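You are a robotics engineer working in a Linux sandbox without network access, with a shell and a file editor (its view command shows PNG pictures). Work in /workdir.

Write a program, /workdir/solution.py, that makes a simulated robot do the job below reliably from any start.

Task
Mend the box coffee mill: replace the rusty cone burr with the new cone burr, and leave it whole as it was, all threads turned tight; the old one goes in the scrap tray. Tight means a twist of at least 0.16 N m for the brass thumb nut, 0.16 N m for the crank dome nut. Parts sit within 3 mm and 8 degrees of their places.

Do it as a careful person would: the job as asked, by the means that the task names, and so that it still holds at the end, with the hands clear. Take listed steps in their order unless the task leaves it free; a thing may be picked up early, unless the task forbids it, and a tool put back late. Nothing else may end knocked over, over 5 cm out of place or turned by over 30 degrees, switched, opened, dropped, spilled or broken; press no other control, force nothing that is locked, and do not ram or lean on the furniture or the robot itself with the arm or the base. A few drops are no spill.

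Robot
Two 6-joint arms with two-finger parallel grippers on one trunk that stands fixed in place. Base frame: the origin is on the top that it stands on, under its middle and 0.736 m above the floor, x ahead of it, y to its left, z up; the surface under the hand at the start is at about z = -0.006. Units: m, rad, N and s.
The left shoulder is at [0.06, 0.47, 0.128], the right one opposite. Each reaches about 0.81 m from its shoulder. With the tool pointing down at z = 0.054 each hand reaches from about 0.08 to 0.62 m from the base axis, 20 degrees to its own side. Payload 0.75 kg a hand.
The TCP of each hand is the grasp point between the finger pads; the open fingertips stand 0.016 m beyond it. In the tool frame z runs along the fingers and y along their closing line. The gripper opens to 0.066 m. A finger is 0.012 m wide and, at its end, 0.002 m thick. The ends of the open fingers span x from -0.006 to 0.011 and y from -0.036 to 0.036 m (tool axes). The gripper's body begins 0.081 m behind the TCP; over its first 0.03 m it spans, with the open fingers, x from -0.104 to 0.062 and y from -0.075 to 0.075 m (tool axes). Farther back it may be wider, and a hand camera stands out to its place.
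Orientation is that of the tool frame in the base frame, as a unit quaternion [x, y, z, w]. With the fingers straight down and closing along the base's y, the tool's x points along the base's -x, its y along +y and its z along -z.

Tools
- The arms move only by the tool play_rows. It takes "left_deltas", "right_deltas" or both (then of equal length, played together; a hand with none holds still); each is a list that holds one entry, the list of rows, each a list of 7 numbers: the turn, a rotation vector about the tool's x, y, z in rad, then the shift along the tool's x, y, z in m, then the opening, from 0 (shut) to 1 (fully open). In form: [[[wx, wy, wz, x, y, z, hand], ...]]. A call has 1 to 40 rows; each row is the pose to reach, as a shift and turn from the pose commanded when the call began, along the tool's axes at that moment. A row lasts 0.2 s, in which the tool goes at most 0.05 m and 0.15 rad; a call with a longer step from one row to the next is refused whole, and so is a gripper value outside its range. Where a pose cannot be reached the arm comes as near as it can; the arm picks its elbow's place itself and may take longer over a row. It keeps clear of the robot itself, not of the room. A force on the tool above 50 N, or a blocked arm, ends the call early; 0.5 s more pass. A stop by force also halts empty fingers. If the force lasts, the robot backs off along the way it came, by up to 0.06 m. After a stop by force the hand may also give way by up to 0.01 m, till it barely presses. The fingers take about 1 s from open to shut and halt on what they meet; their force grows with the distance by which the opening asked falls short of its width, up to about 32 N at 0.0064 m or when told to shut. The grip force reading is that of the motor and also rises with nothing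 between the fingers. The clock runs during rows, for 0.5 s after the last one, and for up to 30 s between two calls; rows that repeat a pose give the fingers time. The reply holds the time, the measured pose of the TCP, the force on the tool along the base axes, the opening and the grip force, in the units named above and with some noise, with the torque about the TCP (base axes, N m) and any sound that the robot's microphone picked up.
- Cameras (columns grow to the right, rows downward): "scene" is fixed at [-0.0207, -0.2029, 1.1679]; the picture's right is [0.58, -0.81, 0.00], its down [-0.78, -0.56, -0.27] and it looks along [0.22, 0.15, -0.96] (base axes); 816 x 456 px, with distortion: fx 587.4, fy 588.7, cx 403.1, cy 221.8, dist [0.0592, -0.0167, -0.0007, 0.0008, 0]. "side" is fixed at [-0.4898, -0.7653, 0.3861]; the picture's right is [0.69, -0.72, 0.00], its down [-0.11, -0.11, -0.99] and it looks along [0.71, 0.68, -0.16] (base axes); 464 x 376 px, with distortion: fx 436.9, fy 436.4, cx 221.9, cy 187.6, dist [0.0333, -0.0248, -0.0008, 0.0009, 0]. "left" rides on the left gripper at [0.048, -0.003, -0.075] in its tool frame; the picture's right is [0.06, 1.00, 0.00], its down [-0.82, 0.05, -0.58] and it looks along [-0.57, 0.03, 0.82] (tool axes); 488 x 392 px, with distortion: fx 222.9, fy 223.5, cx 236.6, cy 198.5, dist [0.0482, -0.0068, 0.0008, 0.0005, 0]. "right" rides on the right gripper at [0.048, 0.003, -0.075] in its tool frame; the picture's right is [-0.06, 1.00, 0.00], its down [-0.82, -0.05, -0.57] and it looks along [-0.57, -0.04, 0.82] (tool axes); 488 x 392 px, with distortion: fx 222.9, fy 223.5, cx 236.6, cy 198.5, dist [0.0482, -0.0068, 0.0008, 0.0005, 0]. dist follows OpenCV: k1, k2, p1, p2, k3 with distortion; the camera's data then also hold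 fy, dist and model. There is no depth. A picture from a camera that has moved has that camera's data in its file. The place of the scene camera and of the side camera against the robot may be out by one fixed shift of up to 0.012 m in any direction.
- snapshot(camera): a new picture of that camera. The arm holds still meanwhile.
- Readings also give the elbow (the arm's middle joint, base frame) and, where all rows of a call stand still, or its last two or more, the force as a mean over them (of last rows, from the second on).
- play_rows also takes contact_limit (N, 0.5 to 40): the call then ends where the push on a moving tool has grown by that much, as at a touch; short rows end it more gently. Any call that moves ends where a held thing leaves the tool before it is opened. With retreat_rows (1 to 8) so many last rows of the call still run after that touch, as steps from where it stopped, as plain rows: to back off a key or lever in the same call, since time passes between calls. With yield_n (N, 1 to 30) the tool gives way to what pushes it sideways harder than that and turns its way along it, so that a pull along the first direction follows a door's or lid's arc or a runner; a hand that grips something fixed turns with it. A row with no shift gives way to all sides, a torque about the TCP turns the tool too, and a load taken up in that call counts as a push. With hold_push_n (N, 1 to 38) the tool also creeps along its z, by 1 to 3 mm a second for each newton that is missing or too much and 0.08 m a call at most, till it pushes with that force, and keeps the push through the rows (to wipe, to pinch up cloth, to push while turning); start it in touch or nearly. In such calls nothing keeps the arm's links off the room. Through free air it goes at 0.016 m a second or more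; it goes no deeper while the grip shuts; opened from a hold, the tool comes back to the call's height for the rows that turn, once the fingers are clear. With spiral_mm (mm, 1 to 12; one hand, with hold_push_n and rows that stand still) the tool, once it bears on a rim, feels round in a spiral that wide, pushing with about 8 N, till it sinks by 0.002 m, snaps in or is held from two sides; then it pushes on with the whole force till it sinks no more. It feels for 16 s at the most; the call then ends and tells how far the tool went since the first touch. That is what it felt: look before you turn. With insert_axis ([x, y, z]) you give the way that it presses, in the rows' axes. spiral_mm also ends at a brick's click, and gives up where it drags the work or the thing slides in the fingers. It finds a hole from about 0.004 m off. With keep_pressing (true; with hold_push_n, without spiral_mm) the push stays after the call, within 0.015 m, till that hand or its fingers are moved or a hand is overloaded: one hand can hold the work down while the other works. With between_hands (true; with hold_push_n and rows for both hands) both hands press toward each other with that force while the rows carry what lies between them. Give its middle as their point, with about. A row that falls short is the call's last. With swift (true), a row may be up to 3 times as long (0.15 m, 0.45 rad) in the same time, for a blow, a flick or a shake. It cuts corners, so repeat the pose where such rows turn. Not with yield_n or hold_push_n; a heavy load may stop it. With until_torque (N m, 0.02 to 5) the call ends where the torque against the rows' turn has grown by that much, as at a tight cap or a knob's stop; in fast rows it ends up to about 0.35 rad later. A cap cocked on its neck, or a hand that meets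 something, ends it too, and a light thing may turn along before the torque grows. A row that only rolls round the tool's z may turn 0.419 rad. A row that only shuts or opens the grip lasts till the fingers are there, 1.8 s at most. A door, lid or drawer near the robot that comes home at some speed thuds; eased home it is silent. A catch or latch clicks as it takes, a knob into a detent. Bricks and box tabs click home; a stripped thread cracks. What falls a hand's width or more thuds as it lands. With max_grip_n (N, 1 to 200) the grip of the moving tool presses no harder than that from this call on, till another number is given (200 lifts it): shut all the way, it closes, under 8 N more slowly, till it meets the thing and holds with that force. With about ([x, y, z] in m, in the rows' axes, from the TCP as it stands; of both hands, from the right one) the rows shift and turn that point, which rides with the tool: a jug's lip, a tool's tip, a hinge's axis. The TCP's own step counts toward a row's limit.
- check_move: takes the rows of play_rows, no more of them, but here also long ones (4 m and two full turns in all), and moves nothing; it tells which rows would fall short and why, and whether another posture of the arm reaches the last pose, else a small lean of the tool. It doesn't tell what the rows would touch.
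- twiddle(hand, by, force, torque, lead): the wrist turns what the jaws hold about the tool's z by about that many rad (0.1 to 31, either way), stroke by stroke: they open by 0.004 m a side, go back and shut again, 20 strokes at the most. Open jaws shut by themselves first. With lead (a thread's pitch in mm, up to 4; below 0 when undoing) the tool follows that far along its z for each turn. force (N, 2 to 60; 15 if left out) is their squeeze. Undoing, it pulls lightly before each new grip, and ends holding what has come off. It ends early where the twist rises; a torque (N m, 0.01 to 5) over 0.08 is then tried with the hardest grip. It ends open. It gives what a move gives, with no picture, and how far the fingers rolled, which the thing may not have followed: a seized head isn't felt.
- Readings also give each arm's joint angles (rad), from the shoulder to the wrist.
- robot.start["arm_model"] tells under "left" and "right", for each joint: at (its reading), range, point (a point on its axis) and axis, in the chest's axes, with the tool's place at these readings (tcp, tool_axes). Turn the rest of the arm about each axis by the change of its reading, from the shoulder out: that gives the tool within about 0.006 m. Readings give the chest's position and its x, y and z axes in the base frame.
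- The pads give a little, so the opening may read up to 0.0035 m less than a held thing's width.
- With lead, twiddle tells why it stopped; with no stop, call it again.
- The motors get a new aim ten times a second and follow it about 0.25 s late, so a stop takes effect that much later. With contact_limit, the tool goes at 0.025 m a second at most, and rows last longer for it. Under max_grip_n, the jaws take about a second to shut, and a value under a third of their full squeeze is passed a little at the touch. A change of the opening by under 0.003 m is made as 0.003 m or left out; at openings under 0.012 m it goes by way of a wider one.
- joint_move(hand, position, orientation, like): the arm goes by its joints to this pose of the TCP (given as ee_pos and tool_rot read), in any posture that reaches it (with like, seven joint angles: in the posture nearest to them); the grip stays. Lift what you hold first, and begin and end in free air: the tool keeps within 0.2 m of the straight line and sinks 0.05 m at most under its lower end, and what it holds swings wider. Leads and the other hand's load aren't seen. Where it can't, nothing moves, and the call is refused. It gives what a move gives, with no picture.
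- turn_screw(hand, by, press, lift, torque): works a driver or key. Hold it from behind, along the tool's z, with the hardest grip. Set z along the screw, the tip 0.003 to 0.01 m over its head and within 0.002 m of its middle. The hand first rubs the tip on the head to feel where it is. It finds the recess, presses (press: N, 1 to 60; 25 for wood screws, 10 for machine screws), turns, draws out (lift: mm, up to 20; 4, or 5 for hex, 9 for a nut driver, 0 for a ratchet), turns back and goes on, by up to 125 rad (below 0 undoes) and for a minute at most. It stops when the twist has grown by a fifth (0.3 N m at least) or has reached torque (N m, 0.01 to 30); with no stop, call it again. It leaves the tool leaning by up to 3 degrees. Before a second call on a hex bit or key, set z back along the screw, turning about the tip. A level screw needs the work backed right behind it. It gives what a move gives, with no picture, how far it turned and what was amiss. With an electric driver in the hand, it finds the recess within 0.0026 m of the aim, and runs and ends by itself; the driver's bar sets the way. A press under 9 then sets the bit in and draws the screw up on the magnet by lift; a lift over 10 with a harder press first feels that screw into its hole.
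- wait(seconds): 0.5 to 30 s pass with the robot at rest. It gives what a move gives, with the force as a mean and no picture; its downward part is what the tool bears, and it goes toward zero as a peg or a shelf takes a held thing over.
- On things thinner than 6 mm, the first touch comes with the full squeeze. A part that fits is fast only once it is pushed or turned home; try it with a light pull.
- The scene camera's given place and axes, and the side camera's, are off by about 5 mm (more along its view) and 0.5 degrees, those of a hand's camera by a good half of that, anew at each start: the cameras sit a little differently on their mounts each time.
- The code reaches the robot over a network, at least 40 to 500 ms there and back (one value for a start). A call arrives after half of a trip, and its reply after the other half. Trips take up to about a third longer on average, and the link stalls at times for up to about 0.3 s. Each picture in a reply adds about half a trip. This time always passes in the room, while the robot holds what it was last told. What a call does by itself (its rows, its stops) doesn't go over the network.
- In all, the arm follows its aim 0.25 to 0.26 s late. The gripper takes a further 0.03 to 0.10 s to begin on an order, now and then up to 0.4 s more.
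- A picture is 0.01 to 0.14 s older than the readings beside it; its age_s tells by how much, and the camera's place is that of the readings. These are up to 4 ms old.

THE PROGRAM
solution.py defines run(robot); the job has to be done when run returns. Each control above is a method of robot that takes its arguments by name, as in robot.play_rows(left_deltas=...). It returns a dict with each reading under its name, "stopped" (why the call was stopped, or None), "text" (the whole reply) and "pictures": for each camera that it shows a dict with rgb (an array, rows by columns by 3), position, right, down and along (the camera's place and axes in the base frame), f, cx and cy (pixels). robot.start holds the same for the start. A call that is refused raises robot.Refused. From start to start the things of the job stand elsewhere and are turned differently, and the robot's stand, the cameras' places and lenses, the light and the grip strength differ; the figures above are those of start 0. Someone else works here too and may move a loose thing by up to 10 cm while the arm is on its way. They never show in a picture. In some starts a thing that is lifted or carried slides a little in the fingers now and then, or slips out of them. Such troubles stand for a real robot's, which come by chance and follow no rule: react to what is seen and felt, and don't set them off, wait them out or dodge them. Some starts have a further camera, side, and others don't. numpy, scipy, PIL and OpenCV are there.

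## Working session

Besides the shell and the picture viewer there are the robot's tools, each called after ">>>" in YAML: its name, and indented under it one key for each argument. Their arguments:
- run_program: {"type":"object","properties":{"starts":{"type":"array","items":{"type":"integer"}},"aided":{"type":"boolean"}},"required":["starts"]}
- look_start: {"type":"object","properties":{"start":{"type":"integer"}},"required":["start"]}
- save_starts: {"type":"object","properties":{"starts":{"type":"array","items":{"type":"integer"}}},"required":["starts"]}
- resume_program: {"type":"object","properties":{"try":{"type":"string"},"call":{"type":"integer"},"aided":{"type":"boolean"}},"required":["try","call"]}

Start 0 reads:
time_s: 0.0
left_ee_pos: [0.2734, 0.3163, 0.3278]
left_tool_rot: [0.001, 1.0, 0.004, -0.006]
left_ft_force: [-0.5, -0.2, 0.1]
left_ft_torque: [0.02, 0.02, 0.02]
left_gripper_width: 0.0661
left_gripper_force: 0.1
left_joint angles: [0.623, -0.258, 0.0, 1.51, 0.002, 1.904, 0.62]
left_elbow: [0.0439, 0.4809, 0.4333]
right_ee_pos: [0.3004, -0.4696, 0.3245]
right_tool_rot: [-0.001, 1.0, 0.0, -0.006]
right_ft_force: [0.4, 0.3, 0.6]
right_ft_torque: [0.02, 0.0, -0.01]
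right_gripper_width: 0.0661
right_gripper_force: 0.1
right_joint angles: [0.002, -0.333, 0.0, 1.588, 0.0, 1.901, 0.0]
right_elbow: [0.018, -0.4699, 0.4308]
chest position: [-0.0001, -0.0002, 0.1281]
chest axes: [[1.0, 0.0, 0.0], [0.0, 1.0, 0.0], [0.0, 0.0, 1.0]]
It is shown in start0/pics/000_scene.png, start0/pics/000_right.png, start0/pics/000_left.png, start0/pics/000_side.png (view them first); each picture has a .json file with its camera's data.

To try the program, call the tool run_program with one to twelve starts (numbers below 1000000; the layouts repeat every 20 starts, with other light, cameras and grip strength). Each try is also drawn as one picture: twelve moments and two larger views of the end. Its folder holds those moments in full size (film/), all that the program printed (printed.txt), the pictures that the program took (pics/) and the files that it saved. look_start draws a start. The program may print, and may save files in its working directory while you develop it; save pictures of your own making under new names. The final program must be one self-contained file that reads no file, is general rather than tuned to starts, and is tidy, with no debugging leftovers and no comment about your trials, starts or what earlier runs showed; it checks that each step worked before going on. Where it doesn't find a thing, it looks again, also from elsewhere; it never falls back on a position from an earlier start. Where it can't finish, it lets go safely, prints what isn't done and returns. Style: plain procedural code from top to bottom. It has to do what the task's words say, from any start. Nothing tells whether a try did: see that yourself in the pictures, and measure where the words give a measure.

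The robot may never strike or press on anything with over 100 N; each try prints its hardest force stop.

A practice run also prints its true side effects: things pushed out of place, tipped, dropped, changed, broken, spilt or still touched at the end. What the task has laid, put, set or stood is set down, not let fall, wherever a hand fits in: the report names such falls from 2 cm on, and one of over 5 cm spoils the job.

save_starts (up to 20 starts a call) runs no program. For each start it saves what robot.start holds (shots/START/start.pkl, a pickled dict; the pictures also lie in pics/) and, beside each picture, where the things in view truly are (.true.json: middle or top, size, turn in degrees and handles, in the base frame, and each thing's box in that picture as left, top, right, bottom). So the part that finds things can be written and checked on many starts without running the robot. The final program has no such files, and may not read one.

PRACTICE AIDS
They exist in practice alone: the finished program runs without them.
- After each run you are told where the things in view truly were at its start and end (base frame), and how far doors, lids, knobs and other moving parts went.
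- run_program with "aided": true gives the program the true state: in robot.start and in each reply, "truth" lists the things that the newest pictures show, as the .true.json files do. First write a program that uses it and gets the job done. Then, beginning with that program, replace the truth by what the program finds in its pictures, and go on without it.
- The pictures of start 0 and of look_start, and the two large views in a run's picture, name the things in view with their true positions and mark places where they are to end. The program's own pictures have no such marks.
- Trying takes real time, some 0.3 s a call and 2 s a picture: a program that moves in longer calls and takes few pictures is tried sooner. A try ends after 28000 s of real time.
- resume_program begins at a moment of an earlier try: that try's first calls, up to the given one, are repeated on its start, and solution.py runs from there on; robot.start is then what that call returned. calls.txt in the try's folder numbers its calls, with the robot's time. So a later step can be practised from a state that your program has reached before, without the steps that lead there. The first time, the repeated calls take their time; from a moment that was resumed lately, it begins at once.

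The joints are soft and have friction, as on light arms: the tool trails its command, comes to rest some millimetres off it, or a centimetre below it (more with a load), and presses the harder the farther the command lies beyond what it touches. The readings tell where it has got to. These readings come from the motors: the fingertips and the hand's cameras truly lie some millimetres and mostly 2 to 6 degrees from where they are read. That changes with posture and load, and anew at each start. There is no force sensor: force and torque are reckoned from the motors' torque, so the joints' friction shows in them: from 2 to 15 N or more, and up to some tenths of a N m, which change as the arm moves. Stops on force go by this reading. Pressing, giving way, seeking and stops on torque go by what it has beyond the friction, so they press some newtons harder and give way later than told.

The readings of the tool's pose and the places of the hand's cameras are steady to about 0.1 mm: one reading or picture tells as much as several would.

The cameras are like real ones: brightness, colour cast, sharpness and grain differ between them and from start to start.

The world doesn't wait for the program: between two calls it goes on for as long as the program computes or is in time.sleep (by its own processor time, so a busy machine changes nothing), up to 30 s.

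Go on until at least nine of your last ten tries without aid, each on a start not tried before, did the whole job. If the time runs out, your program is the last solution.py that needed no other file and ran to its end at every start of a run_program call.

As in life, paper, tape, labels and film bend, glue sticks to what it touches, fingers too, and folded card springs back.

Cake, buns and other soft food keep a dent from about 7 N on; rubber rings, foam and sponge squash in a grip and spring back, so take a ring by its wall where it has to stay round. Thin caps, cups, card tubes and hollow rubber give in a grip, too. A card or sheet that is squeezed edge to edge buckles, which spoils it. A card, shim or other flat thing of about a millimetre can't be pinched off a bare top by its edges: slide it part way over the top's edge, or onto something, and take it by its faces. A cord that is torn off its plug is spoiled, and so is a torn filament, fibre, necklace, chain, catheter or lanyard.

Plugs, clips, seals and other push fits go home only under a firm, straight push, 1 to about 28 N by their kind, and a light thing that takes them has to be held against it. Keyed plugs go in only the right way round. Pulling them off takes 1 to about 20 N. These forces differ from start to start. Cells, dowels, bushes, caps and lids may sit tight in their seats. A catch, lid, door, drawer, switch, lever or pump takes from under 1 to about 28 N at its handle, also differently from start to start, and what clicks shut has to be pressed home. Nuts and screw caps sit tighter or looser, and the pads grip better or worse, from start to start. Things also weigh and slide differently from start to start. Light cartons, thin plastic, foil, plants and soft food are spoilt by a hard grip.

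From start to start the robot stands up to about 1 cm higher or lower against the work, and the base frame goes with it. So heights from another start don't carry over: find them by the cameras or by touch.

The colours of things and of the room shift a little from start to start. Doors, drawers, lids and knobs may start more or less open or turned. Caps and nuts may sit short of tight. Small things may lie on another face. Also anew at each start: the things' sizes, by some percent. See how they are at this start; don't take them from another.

```bash
cd /workdir; ls -laR . | head -50; for f in start0/pics/*.json; do echo $f; cat $f; echo; done; nproc; free -g; python3 -c "import cv2, scipy, numpy; print(cv2.__version__, scipy.__version__, numpy.__version__)"; pip list 2>/dev/null
```

```text
.:
total 16
drwxr-xr-x  4 agent agent 4096 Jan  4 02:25 .
drwxr-xr-x 22 root  root  4096 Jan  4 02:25 ..
drwxr-xr-x  2 agent agent 4096 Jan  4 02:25 pics
drwxr-xr-x  3 agent agent 4096 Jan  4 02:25 start0

./pics:
total 8
drwxr-xr-x 2 agent agent 4096 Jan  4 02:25 .
drwxr-xr-x 4 agent agent 4096 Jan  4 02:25 ..

./start0:
total 12
drwxr-xr-x 3 agent agent 4096 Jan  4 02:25 .
drwxr-xr-x 4 agent agent 4096 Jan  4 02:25 ..
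drwxr-xr-x 2 agent agent 4096 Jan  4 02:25 pics

./start0/pics:
total 1304
drwxr-xr-x 2 agent agent   4096 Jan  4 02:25 .
drwxr-xr-x 3 agent agent   4096 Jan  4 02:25 ..
-rw-r--r-- 1 agent agent    276 Jan  1  1970 000_left.json
-rw-r--r-- 1 agent agent 221089 Jan  1  1970 000_left.png
-rw-r--r-- 1 agent agent    277 Jan  1  1970 000_right.json
-rw-r--r-- 1 agent agent 206662 Jan  1  1970 000_right.png
-rw-r--r-- 1 agent agent    278 Jan  1  1970 000_scene.json
-rw-r--r-- 1 agent agent 584320 Jan  1  1970 000_scene.png
-rw-r--r-- 1 agent agent    279 Jan  1  1970 000_side.json
-rw-r--r-- 1 agent agent 293872 Jan  1  1970 000_side.png
start0/pics/000_left.json
{"position": [0.2268, 0.3119, 0.4038], "right": [-0.0574, 0.9983, 0.0075], "down": [0.8227, 0.0431, 0.5668], "along": [0.5654, 0.0388, -0.8238], "f": 222.9, "cx": 236.6, "cy": 198.5, "fy": 223.5, "dist": [0.0482, -0.0068, 0.0008, 0.0005, 0], "model": "radial", "age_s": 0.108}
start0/pics/000_right.json
{"position": [0.2527, -0.4671, 0.4001], "right": [0.0588, 0.9983, -0.0008], "down": [0.8233, -0.0481, 0.5654], "along": [0.5645, -0.0339, -0.8248], "f": 222.9, "cx": 236.6, "cy": 198.5, "fy": 223.5, "dist": [0.0482, -0.0068, 0.0008, 0.0005, 0], "model": "radial", "age_s": 0.1}
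start0/pics/000_scene.json
{"position": [-0.0207, -0.2029, 1.1679], "right": [0.5818, -0.8134, 0.0], "down": [-0.784, -0.5608, -0.2663], "along": [0.2166, 0.1549, -0.9639], "f": 587.4, "cx": 403.1, "cy": 221.8, "fy": 588.7, "dist": [0.0592, -0.0167, -0.0007, 0.0008, 0], "model": "radial", "age_s": 0.094}
start0/pics/000_side.json
{"position": [-0.4898, -0.7653, 0.3861], "right": [0.6936, -0.7204, 0.0], "down": [-0.1135, -0.1093, -0.9875], "along": [0.7114, 0.6849, -0.1575], "f": 436.9, "cx": 221.9, "cy": 187.6, "fy": 436.4, "dist": [0.0333, -0.0248, -0.0008, 0.0009, 0], "model": "radial", "age_s": 0.107}
2
               total        used        free      shared  buff/cache   available
Mem:               3           0           3           0           0           3
Swap:              0           0           0
4.12.0 1.16.1 2.3.5
```

View /workdir/start0/pics/000_scene.png

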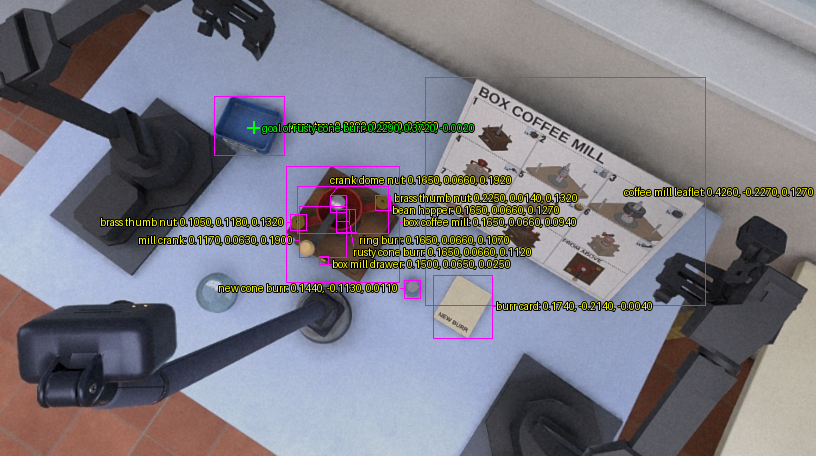

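View /workdir/start0/pics/000_right.png

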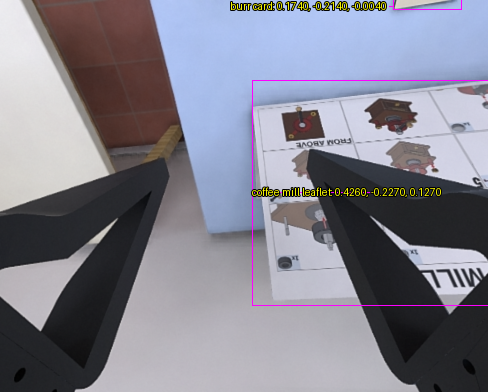

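View /workdir/start0/pics/000_left.png

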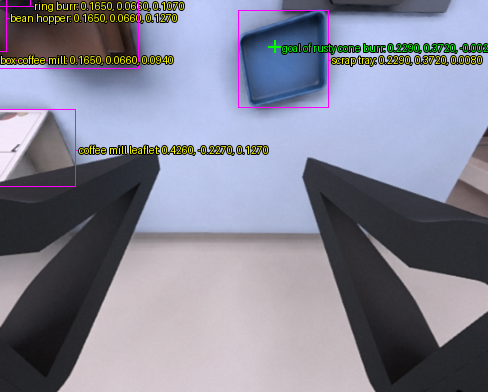

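View /workdir/start0/pics/000_side.png

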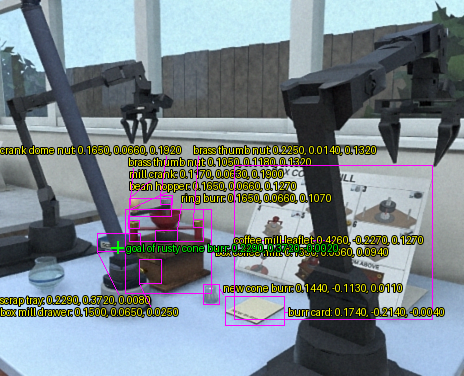

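>>> save_starts:
  starts: [0,1,2,3,4,5,6,7,8,9,10,11,12,13,14,15,16,17,18,19]

```text
shots/0: start.pkl, pics/000_scene.true.json, pics/000_right.true.json, pics/000_left.true.json, pics/000_side.true.json
shots/1: start.pkl, pics/000_scene.true.json, pics/000_right.true.json, pics/000_left.true.json, pics/000_side.true.json
shots/2: start.pkl, pics/000_scene.true.json, pics/000_right.true.json, pics/000_left.true.json, pics/000_side.true.json
shots/3: start.pkl, pics/000_scene.true.json, pics/000_right.true.json, pics/000_left.true.json, pics/000_side.true.json
shots/4: start.pkl, pics/000_scene.true.json, pics/000_right.true.json, pics/000_left.true.json, pics/000_side.true.json
shots/5: start.pkl, pics/000_scene.true.json, pics/000_right.true.json, pics/000_left.true.json, pics/000_side.true.json
shots/6: start.pkl, pics/000_scene.true.json, pics/000_right.true.json, pics/000_left.true.json, pics/000_side.true.json
shots/7: start.pkl, pics/000_scene.true.json, pics/000_right.true.json, pics/000_left.true.json, pics/000_side.true.json
shots/8: start.pkl, pics/000_scene.true.json, pics/000_right.true.json, pics/000_left.true.json, pics/000_side.true.json
shots/9: start.pkl, pics/000_scene.true.json, pics/000_right.true.json, pics/000_left.true.json, pics/000_side.true.json
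shots/10: start.pkl, pics/000_scene.true.json, pics/000_right.true.json, pics/000_left.true.json, pics/000_side.true.json
shots/11: start.pkl, pics/000_scene.true.json, pics/000_right.true.json, pics/000_left.true.json, pics/000_side.true.json
shots/12: start.pkl, pics/000_scene.true.json, pics/000_right.true.json, pics/000_left.true.json, pics/000_side.true.json
shots/13: start.pkl, pics/000_scene.true.json, pics/000_right.true.json, pics/000_left.true.json, pics/000_side.true.json
shots/14: start.pkl, pics/000_scene.true.json, pics/000_right.true.json, pics/000_left.true.json, pics/000_side.true.json
shots/15: start.pkl, pics/000_scene.true.json, pics/000_right.true.json, pics/000_left.true.json, pics/000_side.true.json
shots/16: start.pkl, pics/000_scene.true.json, pics/000_right.true.json, pics/000_left.true.json, pics/000_side.true.json
shots/17: start.pkl, pics/000_scene.true.json, pics/000_right.true.json, pics/000_left.true.json, pics/000_side.true.json
shots/18: start.pkl, pics/000_scene.true.json, pics/000_right.true.json, pics/000_left.true.json, pics/000_side.true.json
shots/19: start.pkl, pics/000_scene.true.json, pics/000_right.true.json, pics/000_left.true.json, pics/000_side.true.json
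```

```bash
cd /workdir; ls -la shots/0 shots/0/pics; cat shots/0/pics/000_scene.true.json; echo; python3 -c "
import pickle
d=pickle.load(open('shots/0/start.pkl','rb'))
for k,v in d.items():
    if k=='pictures':
        for c,p in v.items():
            print(c,{a:(b if a!='rgb' else b.shape) for a,b in p.items()})
    else: print(k,v)
"
```

```text
shots/0:
total 2740
drwxr-xr-x  3 agent agent    4096 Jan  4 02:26 .
drwxr-xr-x 22 agent agent    4096 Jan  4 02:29 ..
drwxr-xr-x  2 agent agent    4096 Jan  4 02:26 pics
-rw-r--r--  1 agent agent 2792977 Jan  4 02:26 start.pkl

shots/0/pics:
total 1332
drwxr-xr-x 2 agent agent   4096 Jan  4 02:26 .
drwxr-xr-x 3 agent agent   4096 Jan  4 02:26 ..
-rw-r--r-- 1 agent agent    276 Jan  1  1970 000_left.json
-rw-r--r-- 1 agent agent 217328 Jan  1  1970 000_left.png
-rw-r--r-- 1 agent agent   2182 Jan  1  1970 000_left.true.json
-rw-r--r-- 1 agent agent    277 Jan  1  1970 000_right.json
-rw-r--r-- 1 agent agent 214295 Jan  1  1970 000_right.png
-rw-r--r-- 1 agent agent   2104 Jan  1  1970 000_right.true.json
-rw-r--r-- 1 agent agent    278 Jan  1  1970 000_scene.json
-rw-r--r-- 1 agent agent 596759 Jan  1  1970 000_scene.png
-rw-r--r-- 1 agent agent   2425 Jan  1  1970 000_scene.true.json
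-rw-r--r-- 1 agent agent    279 Jan  1  1970 000_side.json
-rw-r--r-- 1 agent agent 286553 Jan  1  1970 000_side.png
-rw-r--r-- 1 agent agent   2397 Jan  1  1970 000_side.true.json
{"time_s": 0.0, "things": [{"name": "new cone burr", "centre": [0.144, -0.113, 0.011], "size": [0.033, 0.033, 0.033], "yaw": 177.0, "tilt": 0, "foot_top_z": [-0.006, 0.027], "box": [404, 280, 420, 298]}, {"name": "ring burr", "centre": [0.165, 0.066, 0.107], "size": [0.055, 0.055, 0.023], "yaw": -86.0, "tilt": 0, "foot_top_z": [0.096, 0.119], "box": [336, 209, 355, 232]}, {"name": "bean hopper", "centre": [0.165, 0.066, 0.127], "size": [0.179, 0.082, 0.069], "yaw": -41.0, "tilt": 0, "foot_top_z": [0.092, 0.161], "box": [297, 186, 388, 233]}, {"name": "mill crank", "centre": [0.117, 0.063, 0.19], "size": [0.119, 0.025, 0.041], "yaw": -176.0, "tilt": 0, "foot_top_z": [0.17, 0.211], "box": [299, 206, 346, 257]}, {"name": "brass thumb nut", "centre": [0.105, 0.118, 0.132], "size": [0.026, 0.025, 0.015], "yaw": 177.0, "tilt": 0, "foot_top_z": [0.125, 0.14], "box": [290, 214, 306, 230]}, {"name": "brass thumb nut", "centre": [0.225, 0.014, 0.132], "size": [0.026, 0.025, 0.015], "yaw": 116.0, "tilt": 0, "foot_top_z": [0.125, 0.14], "box": [375, 195, 390, 210]}, {"name": "crank dome nut", "centre": [0.165, 0.066, 0.192], "size": [0.026, 0.025, 0.02], "yaw": -86.0, "tilt": 0, "foot_top_z": [0.182, 0.202], "box": [330, 195, 346, 212]}, {"name": "rusty cone burr", "centre": [0.165, 0.066, 0.112], "size": [0.033, 0.033, 0.033], "yaw": -86.0, "tilt": 0, "foot_top_z": [0.096, 0.128], "box": [336, 209, 349, 221]}, {"name": "scrap", "top": [0.229, 0.372, -0.002], "size": [0.112, 0.089], "yaw": -74.0}, {"name": "scrap tray", "centre": [0.229, 0.372, 0.008], "size": [0.119, 0.095, 0.029], "yaw": -74.0, "tilt":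 0, "foot_top_z": [-0.006, 0.023], "box": [214, 96, 284, 155]}, {"name": "coffee mill leaflet", "centre": [0.426, -0.227, 0.127], "size": [0.421, 0.193, 0.266], "yaw": -87.0, "tilt": 0, "foot_top_z": [-0.006, 0.26], "box": [425, 77, 705, 305]}, {"name": "box coffee mill", "centre": [0.165, 0.066, 0.094], "size": [0.159, 0.159, 0.199], "yaw": -86.0, "tilt": 0, "foot_top_z": [-0.006, 0.193], "box": [286, 166, 399, 282]}, {"name": "box mill drawer", "centre": [0.15, 0.065, 0.025], "handles": [[0.084, 0.06, 0.031]], "moves": "slides", "axis": [-1.0, -0.07, 0.0], "now": 0.0, "shut_open": [0.0, 0.079], "box": [319, 256, 328, 264]}, {"name": "burr card", "centre": [0.174, -0.214, -0.004], "size": [0.08, 0.1, 0.004], "yaw": -86.0, "tilt": 0, "foot_top_z": [-0.006, -0.002], "box": [433, 275, 492, 338]}]}
stopped None
text time_s: 0.0
left_ee_pos: [0.2734, 0.3163, 0.3278]
left_tool_rot: [0.001, 1.0, 0.004, -0.006]
left_ft_force: [-0.5, -0.2, 0.1]
left_ft_torque: [0.02, 0.02, 0.02]
left_gripper_width: 0.0661
left_gripper_force: 0.1
left_joint angles: [0.623, -0.258, 0.0, 1.51, 0.002, 1.904, 0.62]
left_elbow: [0.0439, 0.4809, 0.4333]
right_ee_pos: [0.3004, -0.4696, 0.3245]
right_tool_rot: [-0.001, 1.0, 0.0, -0.006]
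right_ft_force: [0.4, 0.3, 0.6]
right_ft_torque: [0.02, 0.0, -0.01]
right_gripper_width: 0.0661
right_gripper_force: 0.1
right_joint angles: [0.002, -0.333, 0.0, 1.588, 0.0, 1.901, 0.0]
right_elbow: [0.018, -0.4699, 0.4308]
chest position: [-0.0001, -0.0002, 0.1281]
chest axes: [[1.0, 0.0, 0.0], [0.0, 1.0, 0.0], [0.0, 0.0, 1.0]]
time_s 0.0
left_ee_pos [0.2734, 0.3163, 0.3278]
left_tool_rot [0.001, 1.0, 0.004, -0.006]
left_ft_force [-0.5, -0.2, 0.1]
left_ft_torque [0.02, 0.02, 0.02]
left_gripper_width 0.0661
left_gripper_force 0.1
left_joint angles [0.623, -0.258, 0.0, 1.51, 0.002, 1.904, 0.62]
left_elbow [0.0439, 0.4809, 0.4333]
right_ee_pos [0.3004, -0.4696, 0.3245]
right_tool_rot [-0.001, 1.0, 0.0, -0.006]
right_ft_force [0.4, 0.3, 0.6]
right_ft_torque [0.02, 0.0, -0.01]
right_gripper_width 0.0661
right_gripper_force 0.1
right_joint angles [0.002, -0.333, 0.0, 1.588, 0.0, 1.901, 0.0]
right_elbow [0.018, -0.4699, 0.4308]
chest position [-0.0001, -0.0002, 0.1281]
chest axes [[1.0, 0.0, 0.0], [0.0, 1.0, 0.0], [0.0, 0.0, 1.0]]
scene {'position': array([-0.0207, -0.2029,  1.1679]), 'right': array([ 0.5818, -0.8134,  0.    ]), 'down': array([-0.784 , -0.5608, -0.2663]), 'along': array([ 0.2166,  0.1549, -0.9639]), 'f': 587.4, 'cx': 403.1, 'cy': 221.8, 'fy': 588.7, 'dist': array([ 0.0592, -0.0167, -0.0007,  0.0008,  0.    ]), 'model': 'radial', 'age_s': 0.094, 'rgb': (456, 816, 3)}
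right {'position': array([ 0.2527, -0.4671,  0.4001]), 'right': array([ 5.880e-02,  9.983e-01, -8.000e-04]), 'down': array([ 0.8233, -0.0481,  0.5654]), 'along': array([ 0.5645, -0.0339, -0.8248]), 'f': 222.9, 'cx': 236.6, 'cy': 198.5, 'fy': 223.5, 'dist': array([ 0.0482, -0.0068,  0.0008,  0.0005,  0.    ]), 'model': 'radial', 'age_s': 0.1, 'rgb': (392, 488, 3)}
left {'position': array([0.2268, 0.3119, 0.4038]), 'right': array([-0.0574,  0.9983,  0.0075]), 'down': array([0.8227, 0.0431, 0.5668]), 'along': array([ 0.5654,  0.0388, -0.8238]), 'f': 222.9, 'cx': 236.6, 'cy': 198.5, 'fy': 223.5, 'dist': array([ 0.0482, -0.0068,  0.0008,  0.0005,  0.    ]), 'model': 'radial', 'age_s': 0.108, 'rgb': (392, 488, 3)}
side {'position': array([-0.4898, -0.7653,  0.3861]), 'right': array([ 0.6936, -0.7204,  0.    ]), 'down': array([-0.1135, -0.1093, -0.9875]), 'along': array([ 0.7114,  0.6849, -0.1575]), 'f': 436.9, 'cx': 221.9, 'cy': 187.6, 'fy': 436.4, 'dist': array([ 0.0333, -0.0248, -0.0008,  0.0009,  0.    ]), 'model': 'radial', 'age_s': 0.107, 'rgb': (376, 464, 3)}
arm_model {'left': {'at': [0.62273, -0.25831, 0.00017, 1.50971, 0.00227, 1.90381, 0.62046], 'range': [[-3.05433, 3.05433], [-1.81514, 1.22173], [0.0, 0.0], [0.03491, 3.10669], [-3.05433, 3.05433], [-1.8326, 2.19911], [-3.05433, 3.05433]], 'point': [[0.06, 0.47, -0.048], [0.06, 0.47, 0.0], [0.06, 0.47, 0.0], [0.0445, 0.4811, 0.3053], [0.1987, 0.3704, 0.3681], [0.2759, 0.315, 0.3995], [0.2746, 0.3157, 0.2948]], 'axis': [[0.0, 0.0, -1.0], [0.5832, 0.8123, 0.0], [0.0, 0.0, 0.0], [0.5832, 0.8123, 0.0], [-0.7712, 0.5537, -0.3141], [0.5838, 0.8119, -0.0021], [0.0122, -0.0061, 0.9999]], 'slides': [False, False, False, False, False, False, False], 'tcp': [0.2735, 0.3163, 0.1998], 'tool_axes': [[-0.9999, 0.0021, 0.0114], [0.0022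, 1.0, 0.0061], [-0.0114, 0.0061, -0.9999]]}, 'right': {'at': [0.00175, -0.33406, 0.0, 1.58808, -0.00087, 1.90066, -0.00035], 'range': [[-3.05433, 3.05433], [-1.81514, 1.22173], [0.0, 0.0], [0.03491, 3.10669], [-3.05433, 3.05433], [-1.8326, 2.19911], [-3.05433, 3.05433]], 'point': [[0.06, -0.47, -0.048], [0.06, -0.47, 0.0], [0.06, -0.47, 0.0], [0.0179, -0.4701, 0.303], [0.208, -0.4697, 0.3653], [0.303, -0.4696, 0.3964], [0.3016, -0.4697, 0.2917]], 'axis': [[0.0, 0.0, 1.0], [-0.0017, 1.0, 0.0], [0.0, 0.0, 0.0], [-0.0017, 1.0, 0.0], [0.9503, 0.0016, 0.3114], [-0.0015, 1.0, -0.0008], [-0.0132, -0.0008, -0.9999]], 'slides': [False, False, False, False, False, False, False], 'tcp': [0.3004, -0.4697, 0.1967], 'tool_axes': [[-0.9999, -0.0011, 0.0124], [-0.0011, 1.0, -0.0008], [-0.0124, -0.0008, -0.9999]]}}
```

View /workdir/shots/0/pics/000_scene.png

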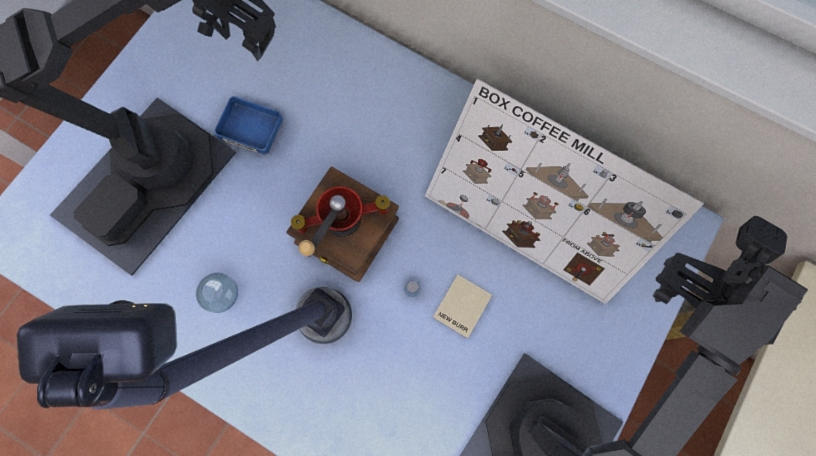

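```bash
cd /workdir; mkdir -p tmp; cat > tmp/mont.py <<'E'
import cv2, numpy as np, json
for k in range(4):
    ims=[]
    for s in range(k*6,min(20,k*6+6)):
        im=cv2.imread(f'shots/{s}/pics/000_scene.png')
        im=cv2.resize(im,(816,456))
        cv2.putText(im,str(s),(10,30),0,1,(0,255,255),2)
        ims.append(im)
    while len(ims)<6: ims.append(ims[0]*0)
    cv2.imwrite(f'tmp/m{k}.png',np.vstack([np.hstack(ims[i:i+2]) for i in (0,2,4)]))
for s in range(20):
    t=json.load(open(f'shots/{s}/pics/000_scene.true.json'))['things']
    c=json.load(open(f'shots/{s}/pics/000_scene.json'))
    print(s,c['position'],c['along'],c['f'])
    for a in t:
        if a['name'] in('new cone burr','bean hopper','mill crank','box coffee mill','scrap tray','coffee mill leaflet'):
            print('   ',a['name'],a.get('centre'),a.get('size'),a.get('yaw'),a.get('foot_top_z'))
E
python3 tmp/mont.py
```

```text
0 [-0.0207, -0.2029, 1.1679] [0.2166, 0.1549, -0.9639] 587.4
    new cone burr [0.144, -0.113, 0.011] [0.033, 0.033, 0.033] 177.0 [-0.006, 0.027]
    bean hopper [0.165, 0.066, 0.127] [0.179, 0.082, 0.069] -41.0 [0.092, 0.161]
    mill crank [0.117, 0.063, 0.19] [0.119, 0.025, 0.041] -176.0 [0.17, 0.211]
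    scrap tray [0.229, 0.372, 0.008] [0.119, 0.095, 0.029] -74.0 [-0.006, 0.023]
    coffee mill leaflet [0.426, -0.227, 0.127] [0.421, 0.193, 0.266] -87.0 [-0.006, 0.26]
    box coffee mill [0.165, 0.066, 0.094] [0.159, 0.159, 0.199] -86.0 [-0.006, 0.193]
1 [-0.1008, -0.2151, 1.1018] [0.2824, 0.0922, -0.9549] 617.0
    new cone burr [0.175, -0.179, 0.014] [0.033, 0.033, 0.033] -164.0 [-0.003, 0.03]
    bean hopper [0.236, -0.037, 0.129] [0.177, 0.082, 0.069] -50.0 [0.094, 0.163]
    mill crank [0.188, -0.033, 0.192] [0.119, 0.025, 0.041] 175.0 [0.172, 0.213]
    box coffee mill [0.236, -0.037, 0.096] [0.157, 0.157, 0.198] -95.0 [-0.003, 0.195]
    scrap tray [0.343, 0.215, 0.011] [0.106, 0.09, 0.028] -115.0 [-0.003, 0.025]
    coffee mill leaflet [0.462, -0.353, 0.136] [0.439, 0.201, 0.277] -99.0 [-0.003, 0.275]
2 [-0.207, -0.3351, 1.3579] [0.3542, 0.187, -0.9163] 617.0
    new cone burr [0.304, -0.19, 0.006] [0.031, 0.031, 0.03] 173.0 [-0.009, 0.021]
    bean hopper [0.21, -0.039, 0.112] [0.164, 0.076, 0.064] -46.0 [0.08, 0.144]
    mill crank [0.166, -0.038, 0.17] [0.109, 0.023, 0.038] 179.0 [0.151, 0.189]
    box coffee mill [0.21, -0.039, 0.082] [0.145, 0.145, 0.183] -91.0 [-0.009, 0.173]
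    coffee mill leaflet [0.473, -0.223, 0.133] [0.45, 0.206, 0.284] -87.0 [-0.009, 0.275]
    scrap tray [0.239, 0.245, 0.006] [0.111, 0.088, 0.03] -112.0 [-0.009, 0.021]
3 [-0.1342, -0.3084, 1.0401] [0.2928, 0.2977, -0.9086] 563.1
    new cone burr [0.165, -0.258, 0.014] [0.032, 0.032, 0.031] -74.0 [-0.002, 0.03]
    bean hopper [0.17, 0.059, 0.121] [0.171, 0.079, 0.066] -54.0 [0.088, 0.154]
    mill crank [0.125, 0.066, 0.182] [0.114, 0.024, 0.039] 171.0 [0.162, 0.202]
    scrap tray [0.21, 0.238, 0.009] [0.119, 0.091, 0.028] -94.0 [-0.006, 0.023]
    box coffee mill [0.17, 0.059, 0.09] [0.152, 0.152, 0.19] -99.0 [-0.006, 0.185]
    coffee mill leaflet [0.416, -0.158, 0.126] [0.415, 0.19, 0.262] -97.0 [-0.006, 0.257]
4 [0.0604, -0.2364, 1.1136] [0.1856, 0.2151, -0.9588] 565.5
    new cone burr [0.472, 0.077, 0.009] [0.033, 0.033, 0.032] 8.0 [-0.007, 0.025]
    bean hopper [0.272, 0.018, 0.122] [0.174, 0.08, 0.068] -36.0 [0.088, 0.156]
    mill crank [0.226, 0.011, 0.184] [0.117, 0.025, 0.04] -171.0 [0.164, 0.204]
    box coffee mill [0.272, 0.018, 0.09] [0.155, 0.155, 0.194] -81.0 [-0.007, 0.187]
    scrap tray [0.24, 0.332, 0.006] [0.106, 0.09, 0.026] -42.0 [-0.007, 0.019]
5 [-0.1011, 0.1266, 1.0903] [0.1537, -0.2163, -0.9641] 415.9
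    new cone burr [0.252, -0.35, 0.014] [0.03, 0.03, 0.03] -110.0 [-0.001, 0.029]
    bean hopper [0.183, 0.024, 0.119] [0.161, 0.074, 0.063] -35.0 [0.087, 0.15]
    mill crank [0.14, 0.016, 0.176] [0.108, 0.023, 0.037] -170.0 [0.157, 0.195]
    box coffee mill [0.183, 0.024, 0.089] [0.143, 0.143, 0.18] -80.0 [-0.001, 0.179]
    coffee mill leaflet [0.467, -0.196, 0.142] [0.452, 0.207, 0.285] -82.0 [-0.001, 0.285]
    scrap tray [0.025, 0.22, 0.014] [0.117, 0.089, 0.029] -70.0 [-0.001, 0.029]
6 [-0.0557, -0.2825, 1.0341] [0.3565, 0.2182, -0.9085] 617.0
    new cone burr [0.364, 0.114, 0.014] [0.03, 0.03, 0.03] -139.0 [-0.001, 0.029]
    bean hopper [0.176, 0.0, 0.12] [0.163, 0.075, 0.063] -36.0 [0.088, 0.152]
    mill crank [0.133, -0.006, 0.178] [0.109, 0.023, 0.038] -171.0 [0.159, 0.197]
    scrap tray [0.233, 0.167, 0.013] [0.107, 0.084, 0.027] -90.0 [-0.001, 0.026]
    box coffee mill [0.176, 0.0, 0.09] [0.145, 0.145, 0.182] -81.0 [-0.001, 0.181]
    coffee mill leaflet [0.464, -0.236, 0.134] [0.427, 0.196, 0.27] -94.0 [-0.001, 0.269]
7 [-0.1241, -0.1897, 1.3738] [0.2305, 0.1351, -0.9637] 617.0
    new cone burr [0.222, -0.187, 0.011] [0.03, 0.03, 0.03] -119.0 [-0.004, 0.025]
    bean hopper [0.247, -0.001, 0.116] [0.162, 0.075, 0.063] -59.0 [0.084, 0.147]
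    mill crank [0.204, 0.01, 0.173] [0.108, 0.023, 0.037] 166.0 [0.155, 0.192]
    box coffee mill [0.247, -0.001, 0.086] [0.144, 0.144, 0.181] -104.0 [-0.004, 0.176]
    coffee mill leaflet [0.412, -0.224, 0.129] [0.422, 0.194, 0.267] -104.0 [-0.004, 0.262]
    scrap tray [0.281, 0.23, 0.011] [0.106, 0.096, 0.03] -133.0 [-0.004, 0.026]
8 [0.0006, -0.0004, 1.2024] [0.1202, 0.0299, -0.9923] 569.8
    new cone burr [0.127, -0.27, 0.013] [0.032, 0.032, 0.031] -134.0 [-0.003, 0.028]
    bean hopper [0.16, -0.045, 0.124] [0.171, 0.079, 0.066] -15.0 [0.091, 0.157]
    mill crank [0.121, -0.068, 0.185] [0.115, 0.024, 0.04] -150.0 [0.165, 0.205]
    coffee mill leaflet [0.455, -0.129, 0.133] [0.43, 0.197, 0.271] -58.0 [-0.003, 0.268]
    box coffee mill [0.16, -0.045, 0.093] [0.152, 0.152, 0.191] -60.0 [-0.003, 0.188]
9 [-0.0455, -0.1449, 1.0729] [0.2528, 0.1697, -0.9525] 482.4
    new cone burr [0.314, -0.19, 0.008] [0.032, 0.032, 0.031] 159.0 [-0.008, 0.023]
    bean hopper [0.187, -0.073, 0.118] [0.169, 0.078, 0.066] -8.0 [0.085, 0.15]
    mill crank [0.15, -0.1, 0.178] [0.113, 0.024, 0.039] -143.0 [0.158, 0.197]
    box coffee mill [0.187, -0.073, 0.087] [0.15, 0.15, 0.188] -53.0 [-0.008, 0.181]
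    coffee mill leaflet [0.565, -0.075, 0.115] [0.388, 0.178, 0.245] -55.0 [-0.008, 0.237]
10 [-0.1181, -0.3189, 1.0548] [0.3906, 0.2188, -0.8942] 617.0
    new cone burr [0.298, -0.03, 0.011] [0.032, 0.032, 0.031] -125.0 [-0.005, 0.026]
    bean hopper [0.158, -0.002, 0.121] [0.169, 0.078, 0.066] -32.0 [0.088, 0.154]
    mill crank [0.113, -0.012, 0.181] [0.113, 0.024, 0.039] -167.0 [0.162, 0.201]
    coffee mill leaflet [0.425, -0.276, 0.127] [0.417, 0.191, 0.263] -88.0 [-0.005, 0.258]
    scrap tray [0.091, 0.218, 0.01] [0.108, 0.091, 0.029] -79.0 [-0.005, 0.024]
    box coffee mill [0.158, -0.002, 0.09] [0.15, 0.15, 0.189] -77.0 [-0.005, 0.184]
11 [-0.1007, -0.3188, 1.1104] [0.269, 0.1824, -0.9457] 617.0
    new cone burr [0.173, -0.212, 0.011] [0.033, 0.033, 0.032] 135.0 [-0.005, 0.027]
    bean hopper [0.207, -0.002, 0.126] [0.176, 0.081, 0.068] -37.0 [0.092, 0.16]
    mill crank [0.16, -0.009, 0.189] [0.118, 0.025, 0.041] -172.0 [0.168, 0.209]
    box coffee mill [0.207, -0.002, 0.094] [0.157, 0.157, 0.197] -82.0 [-0.005, 0.192]
    scrap tray [0.162, 0.254, 0.01] [0.107, 0.094, 0.029] -96.0 [-0.005, 0.025]
    coffee mill leaflet [0.507, -0.26, 0.138] [0.453, 0.208, 0.286] -71.0 [-0.005, 0.281]
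12 [-0.0917, -0.3022, 1.0826] [0.2925, 0.2765, -0.9154] 617.0
    new cone burr [0.074, -0.067, 0.015] [0.033, 0.033, 0.032] 143.0 [-0.001, 0.031]
    bean hopper [0.191, 0.015, 0.129] [0.176, 0.081, 0.068] -43.0 [0.095, 0.163]
    mill crank [0.143, 0.014, 0.192] [0.118, 0.025, 0.041] -178.0 [0.172, 0.212]
    scrap tray [0.218, 0.223, 0.013] [0.115, 0.088, 0.029] -73.0 [-0.001, 0.028]
    box coffee mill [0.191, 0.015, 0.097] [0.156, 0.156, 0.196] -88.0 [-0.001, 0.195]
    coffee mill leaflet [0.444, -0.235, 0.138] [0.439, 0.202, 0.278] -95.0 [-0.001, 0.277]
13 [0.3043, 0.1917, 1.4786] [-0.074, -0.1609, -0.9842] 617.0
    new cone burr [0.367, -0.07, 0.013] [0.031, 0.031, 0.03] 180.0 [-0.002, 0.028]
    bean hopper [0.216, -0.014, 0.121] [0.166, 0.077, 0.065] -49.0 [0.089, 0.153]
    mill crank [0.171, -0.011, 0.18] [0.111, 0.024, 0.038] 176.0 [0.161, 0.199]
    box coffee mill [0.216, -0.014, 0.091] [0.148, 0.148, 0.185] -94.0 [-0.002, 0.183]
    scrap tray [0.269, 0.27, 0.012] [0.115, 0.096, 0.029] -56.0 [-0.002, 0.027]
    coffee mill leaflet [0.493, -0.327, 0.131] [0.422, 0.193, 0.266] -97.0 [-0.002, 0.264]
14 [-0.2598, 0.1499, 1.402] [0.3071, -0.1148, -0.9447] 617.0
    new cone burr [0.165, -0.194, 0.011] [0.031, 0.031, 0.03] -77.0 [-0.004, 0.026]
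    bean hopper [0.207, -0.017, 0.118] [0.164, 0.076, 0.064] -53.0 [0.086, 0.15]
    mill crank [0.163, -0.011, 0.176] [0.11, 0.023, 0.038] 172.0 [0.157, 0.195]
    box coffee mill [0.207, -0.017, 0.088] [0.146, 0.146, 0.183] -98.0 [-0.004, 0.179]
    coffee mill leaflet [0.446, -0.281, 0.125] [0.408, 0.187, 0.257] -101.0 [-0.004, 0.254]
    scrap tray [0.18, 0.264, 0.01] [0.108, 0.088, 0.027] -69.0 [-0.004, 0.024]
15 [-0.0648, 0.1161, 1.1124] [0.1824, -0.0985, -0.9783] 452.0
    new cone burr [0.247, -0.24, 0.013] [0.03, 0.03, 0.029] 159.0 [-0.002, 0.028]
    bean hopper [0.177, -0.012, 0.117] [0.16, 0.074, 0.062] -52.0 [0.086, 0.148]
    mill crank [0.134, -0.007, 0.174] [0.107, 0.023, 0.037] 173.0 [0.155, 0.192]
    box coffee mill [0.177, -0.012, 0.088] [0.142, 0.142, 0.178] -97.0 [-0.002, 0.177]
    coffee mill leaflet [0.405, -0.352, 0.126] [0.405, 0.186, 0.256] -106.0 [-0.002, 0.254]
    scrap tray [0.125, 0.262, 0.013] [0.119, 0.083, 0.03] -60.0 [-0.002, 0.028]
16 [0.2986, 0.1634, 1.5125] [-0.03, -0.0842, -0.996] 617.0
    new cone burr [0.11, -0.057, 0.012] [0.031, 0.031, 0.03] 31.0 [-0.003, 0.027]
    bean hopper [0.299, 0.015, 0.119] [0.165, 0.076, 0.064] -43.0 [0.087, 0.151]
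    mill crank [0.255, 0.013, 0.177] [0.11, 0.023, 0.038] -178.0 [0.158, 0.196]
    box coffee mill [0.299, 0.015, 0.089] [0.146, 0.146, 0.184] -88.0 [-0.003, 0.18]
    scrap tray [0.241, 0.336, 0.012] [0.111, 0.088, 0.03] -81.0 [-0.003, 0.027]
    coffee mill leaflet [0.588, -0.118, 0.129] [0.418, 0.191, 0.264] -80.0 [-0.003, 0.261]
17 [-0.0654, -0.3098, 1.0452] [0.3472, 0.2845, -0.8936] 617.0
    new cone burr [0.292, -0.073, 0.012] [0.031, 0.031, 0.03] -90.0 [-0.003, 0.027]
    bean hopper [0.235, 0.042, 0.118] [0.164, 0.075, 0.063] -31.0 [0.086, 0.15]
    mill crank [0.192, 0.031, 0.176] [0.109, 0.023, 0.038] -166.0 [0.157, 0.195]
    box coffee mill [0.235, 0.042, 0.088] [0.145, 0.145, 0.182] -76.0 [-0.003, 0.179]
    scrap tray [0.104, 0.192, 0.012] [0.11, 0.093, 0.03] -71.0 [-0.003, 0.026]
18 [-0.0874, -0.3298, 1.0554] [0.3073, 0.2365, -0.9218] 617.0
    new cone burr [0.11, -0.164, 0.016] [0.033, 0.033, 0.033] 112.0 [0.0, 0.033]
    bean hopper [0.24, -0.027, 0.132] [0.178, 0.082, 0.069] -50.0 [0.097, 0.166]
    mill crank [0.192, -0.023, 0.195] [0.119, 0.025, 0.041] 175.0 [0.175, 0.216]
    box coffee mill [0.24, -0.027, 0.099] [0.158, 0.158, 0.198] -95.0 [0.0, 0.198]
    scrap tray [0.354, 0.207, 0.015] [0.112, 0.085, 0.03] -99.0 [0.0, 0.03]
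    coffee mill leaflet [0.484, -0.316, 0.128] [0.407, 0.186, 0.257] -107.0 [0.0, 0.257]
19 [0.6313, 0.6434, 1.2218] [-0.2388, -0.5144, -0.8236] 617.0
    new cone burr [0.457, -0.348, 0.013] [0.033, 0.033, 0.032] 59.0 [-0.003, 0.029]
    bean hopper [0.334, 0.007, 0.127] [0.176, 0.081, 0.068] -37.0 [0.093, 0.161]
    mill crank [0.287, 0.001, 0.19] [0.117, 0.025, 0.041] -172.0 [0.169, 0.21]
    box coffee mill [0.334, 0.007, 0.095] [0.156, 0.156, 0.196] -82.0 [-0.003, 0.193]
    scrap tray [0.235, 0.285, 0.012] [0.114, 0.086, 0.03] -108.0 [-0.003, 0.027]
    coffee mill leaflet [0.615, -0.193, 0.131] [0.424, 0.194, 0.268] -88.0 [-0.003, 0.265]
```

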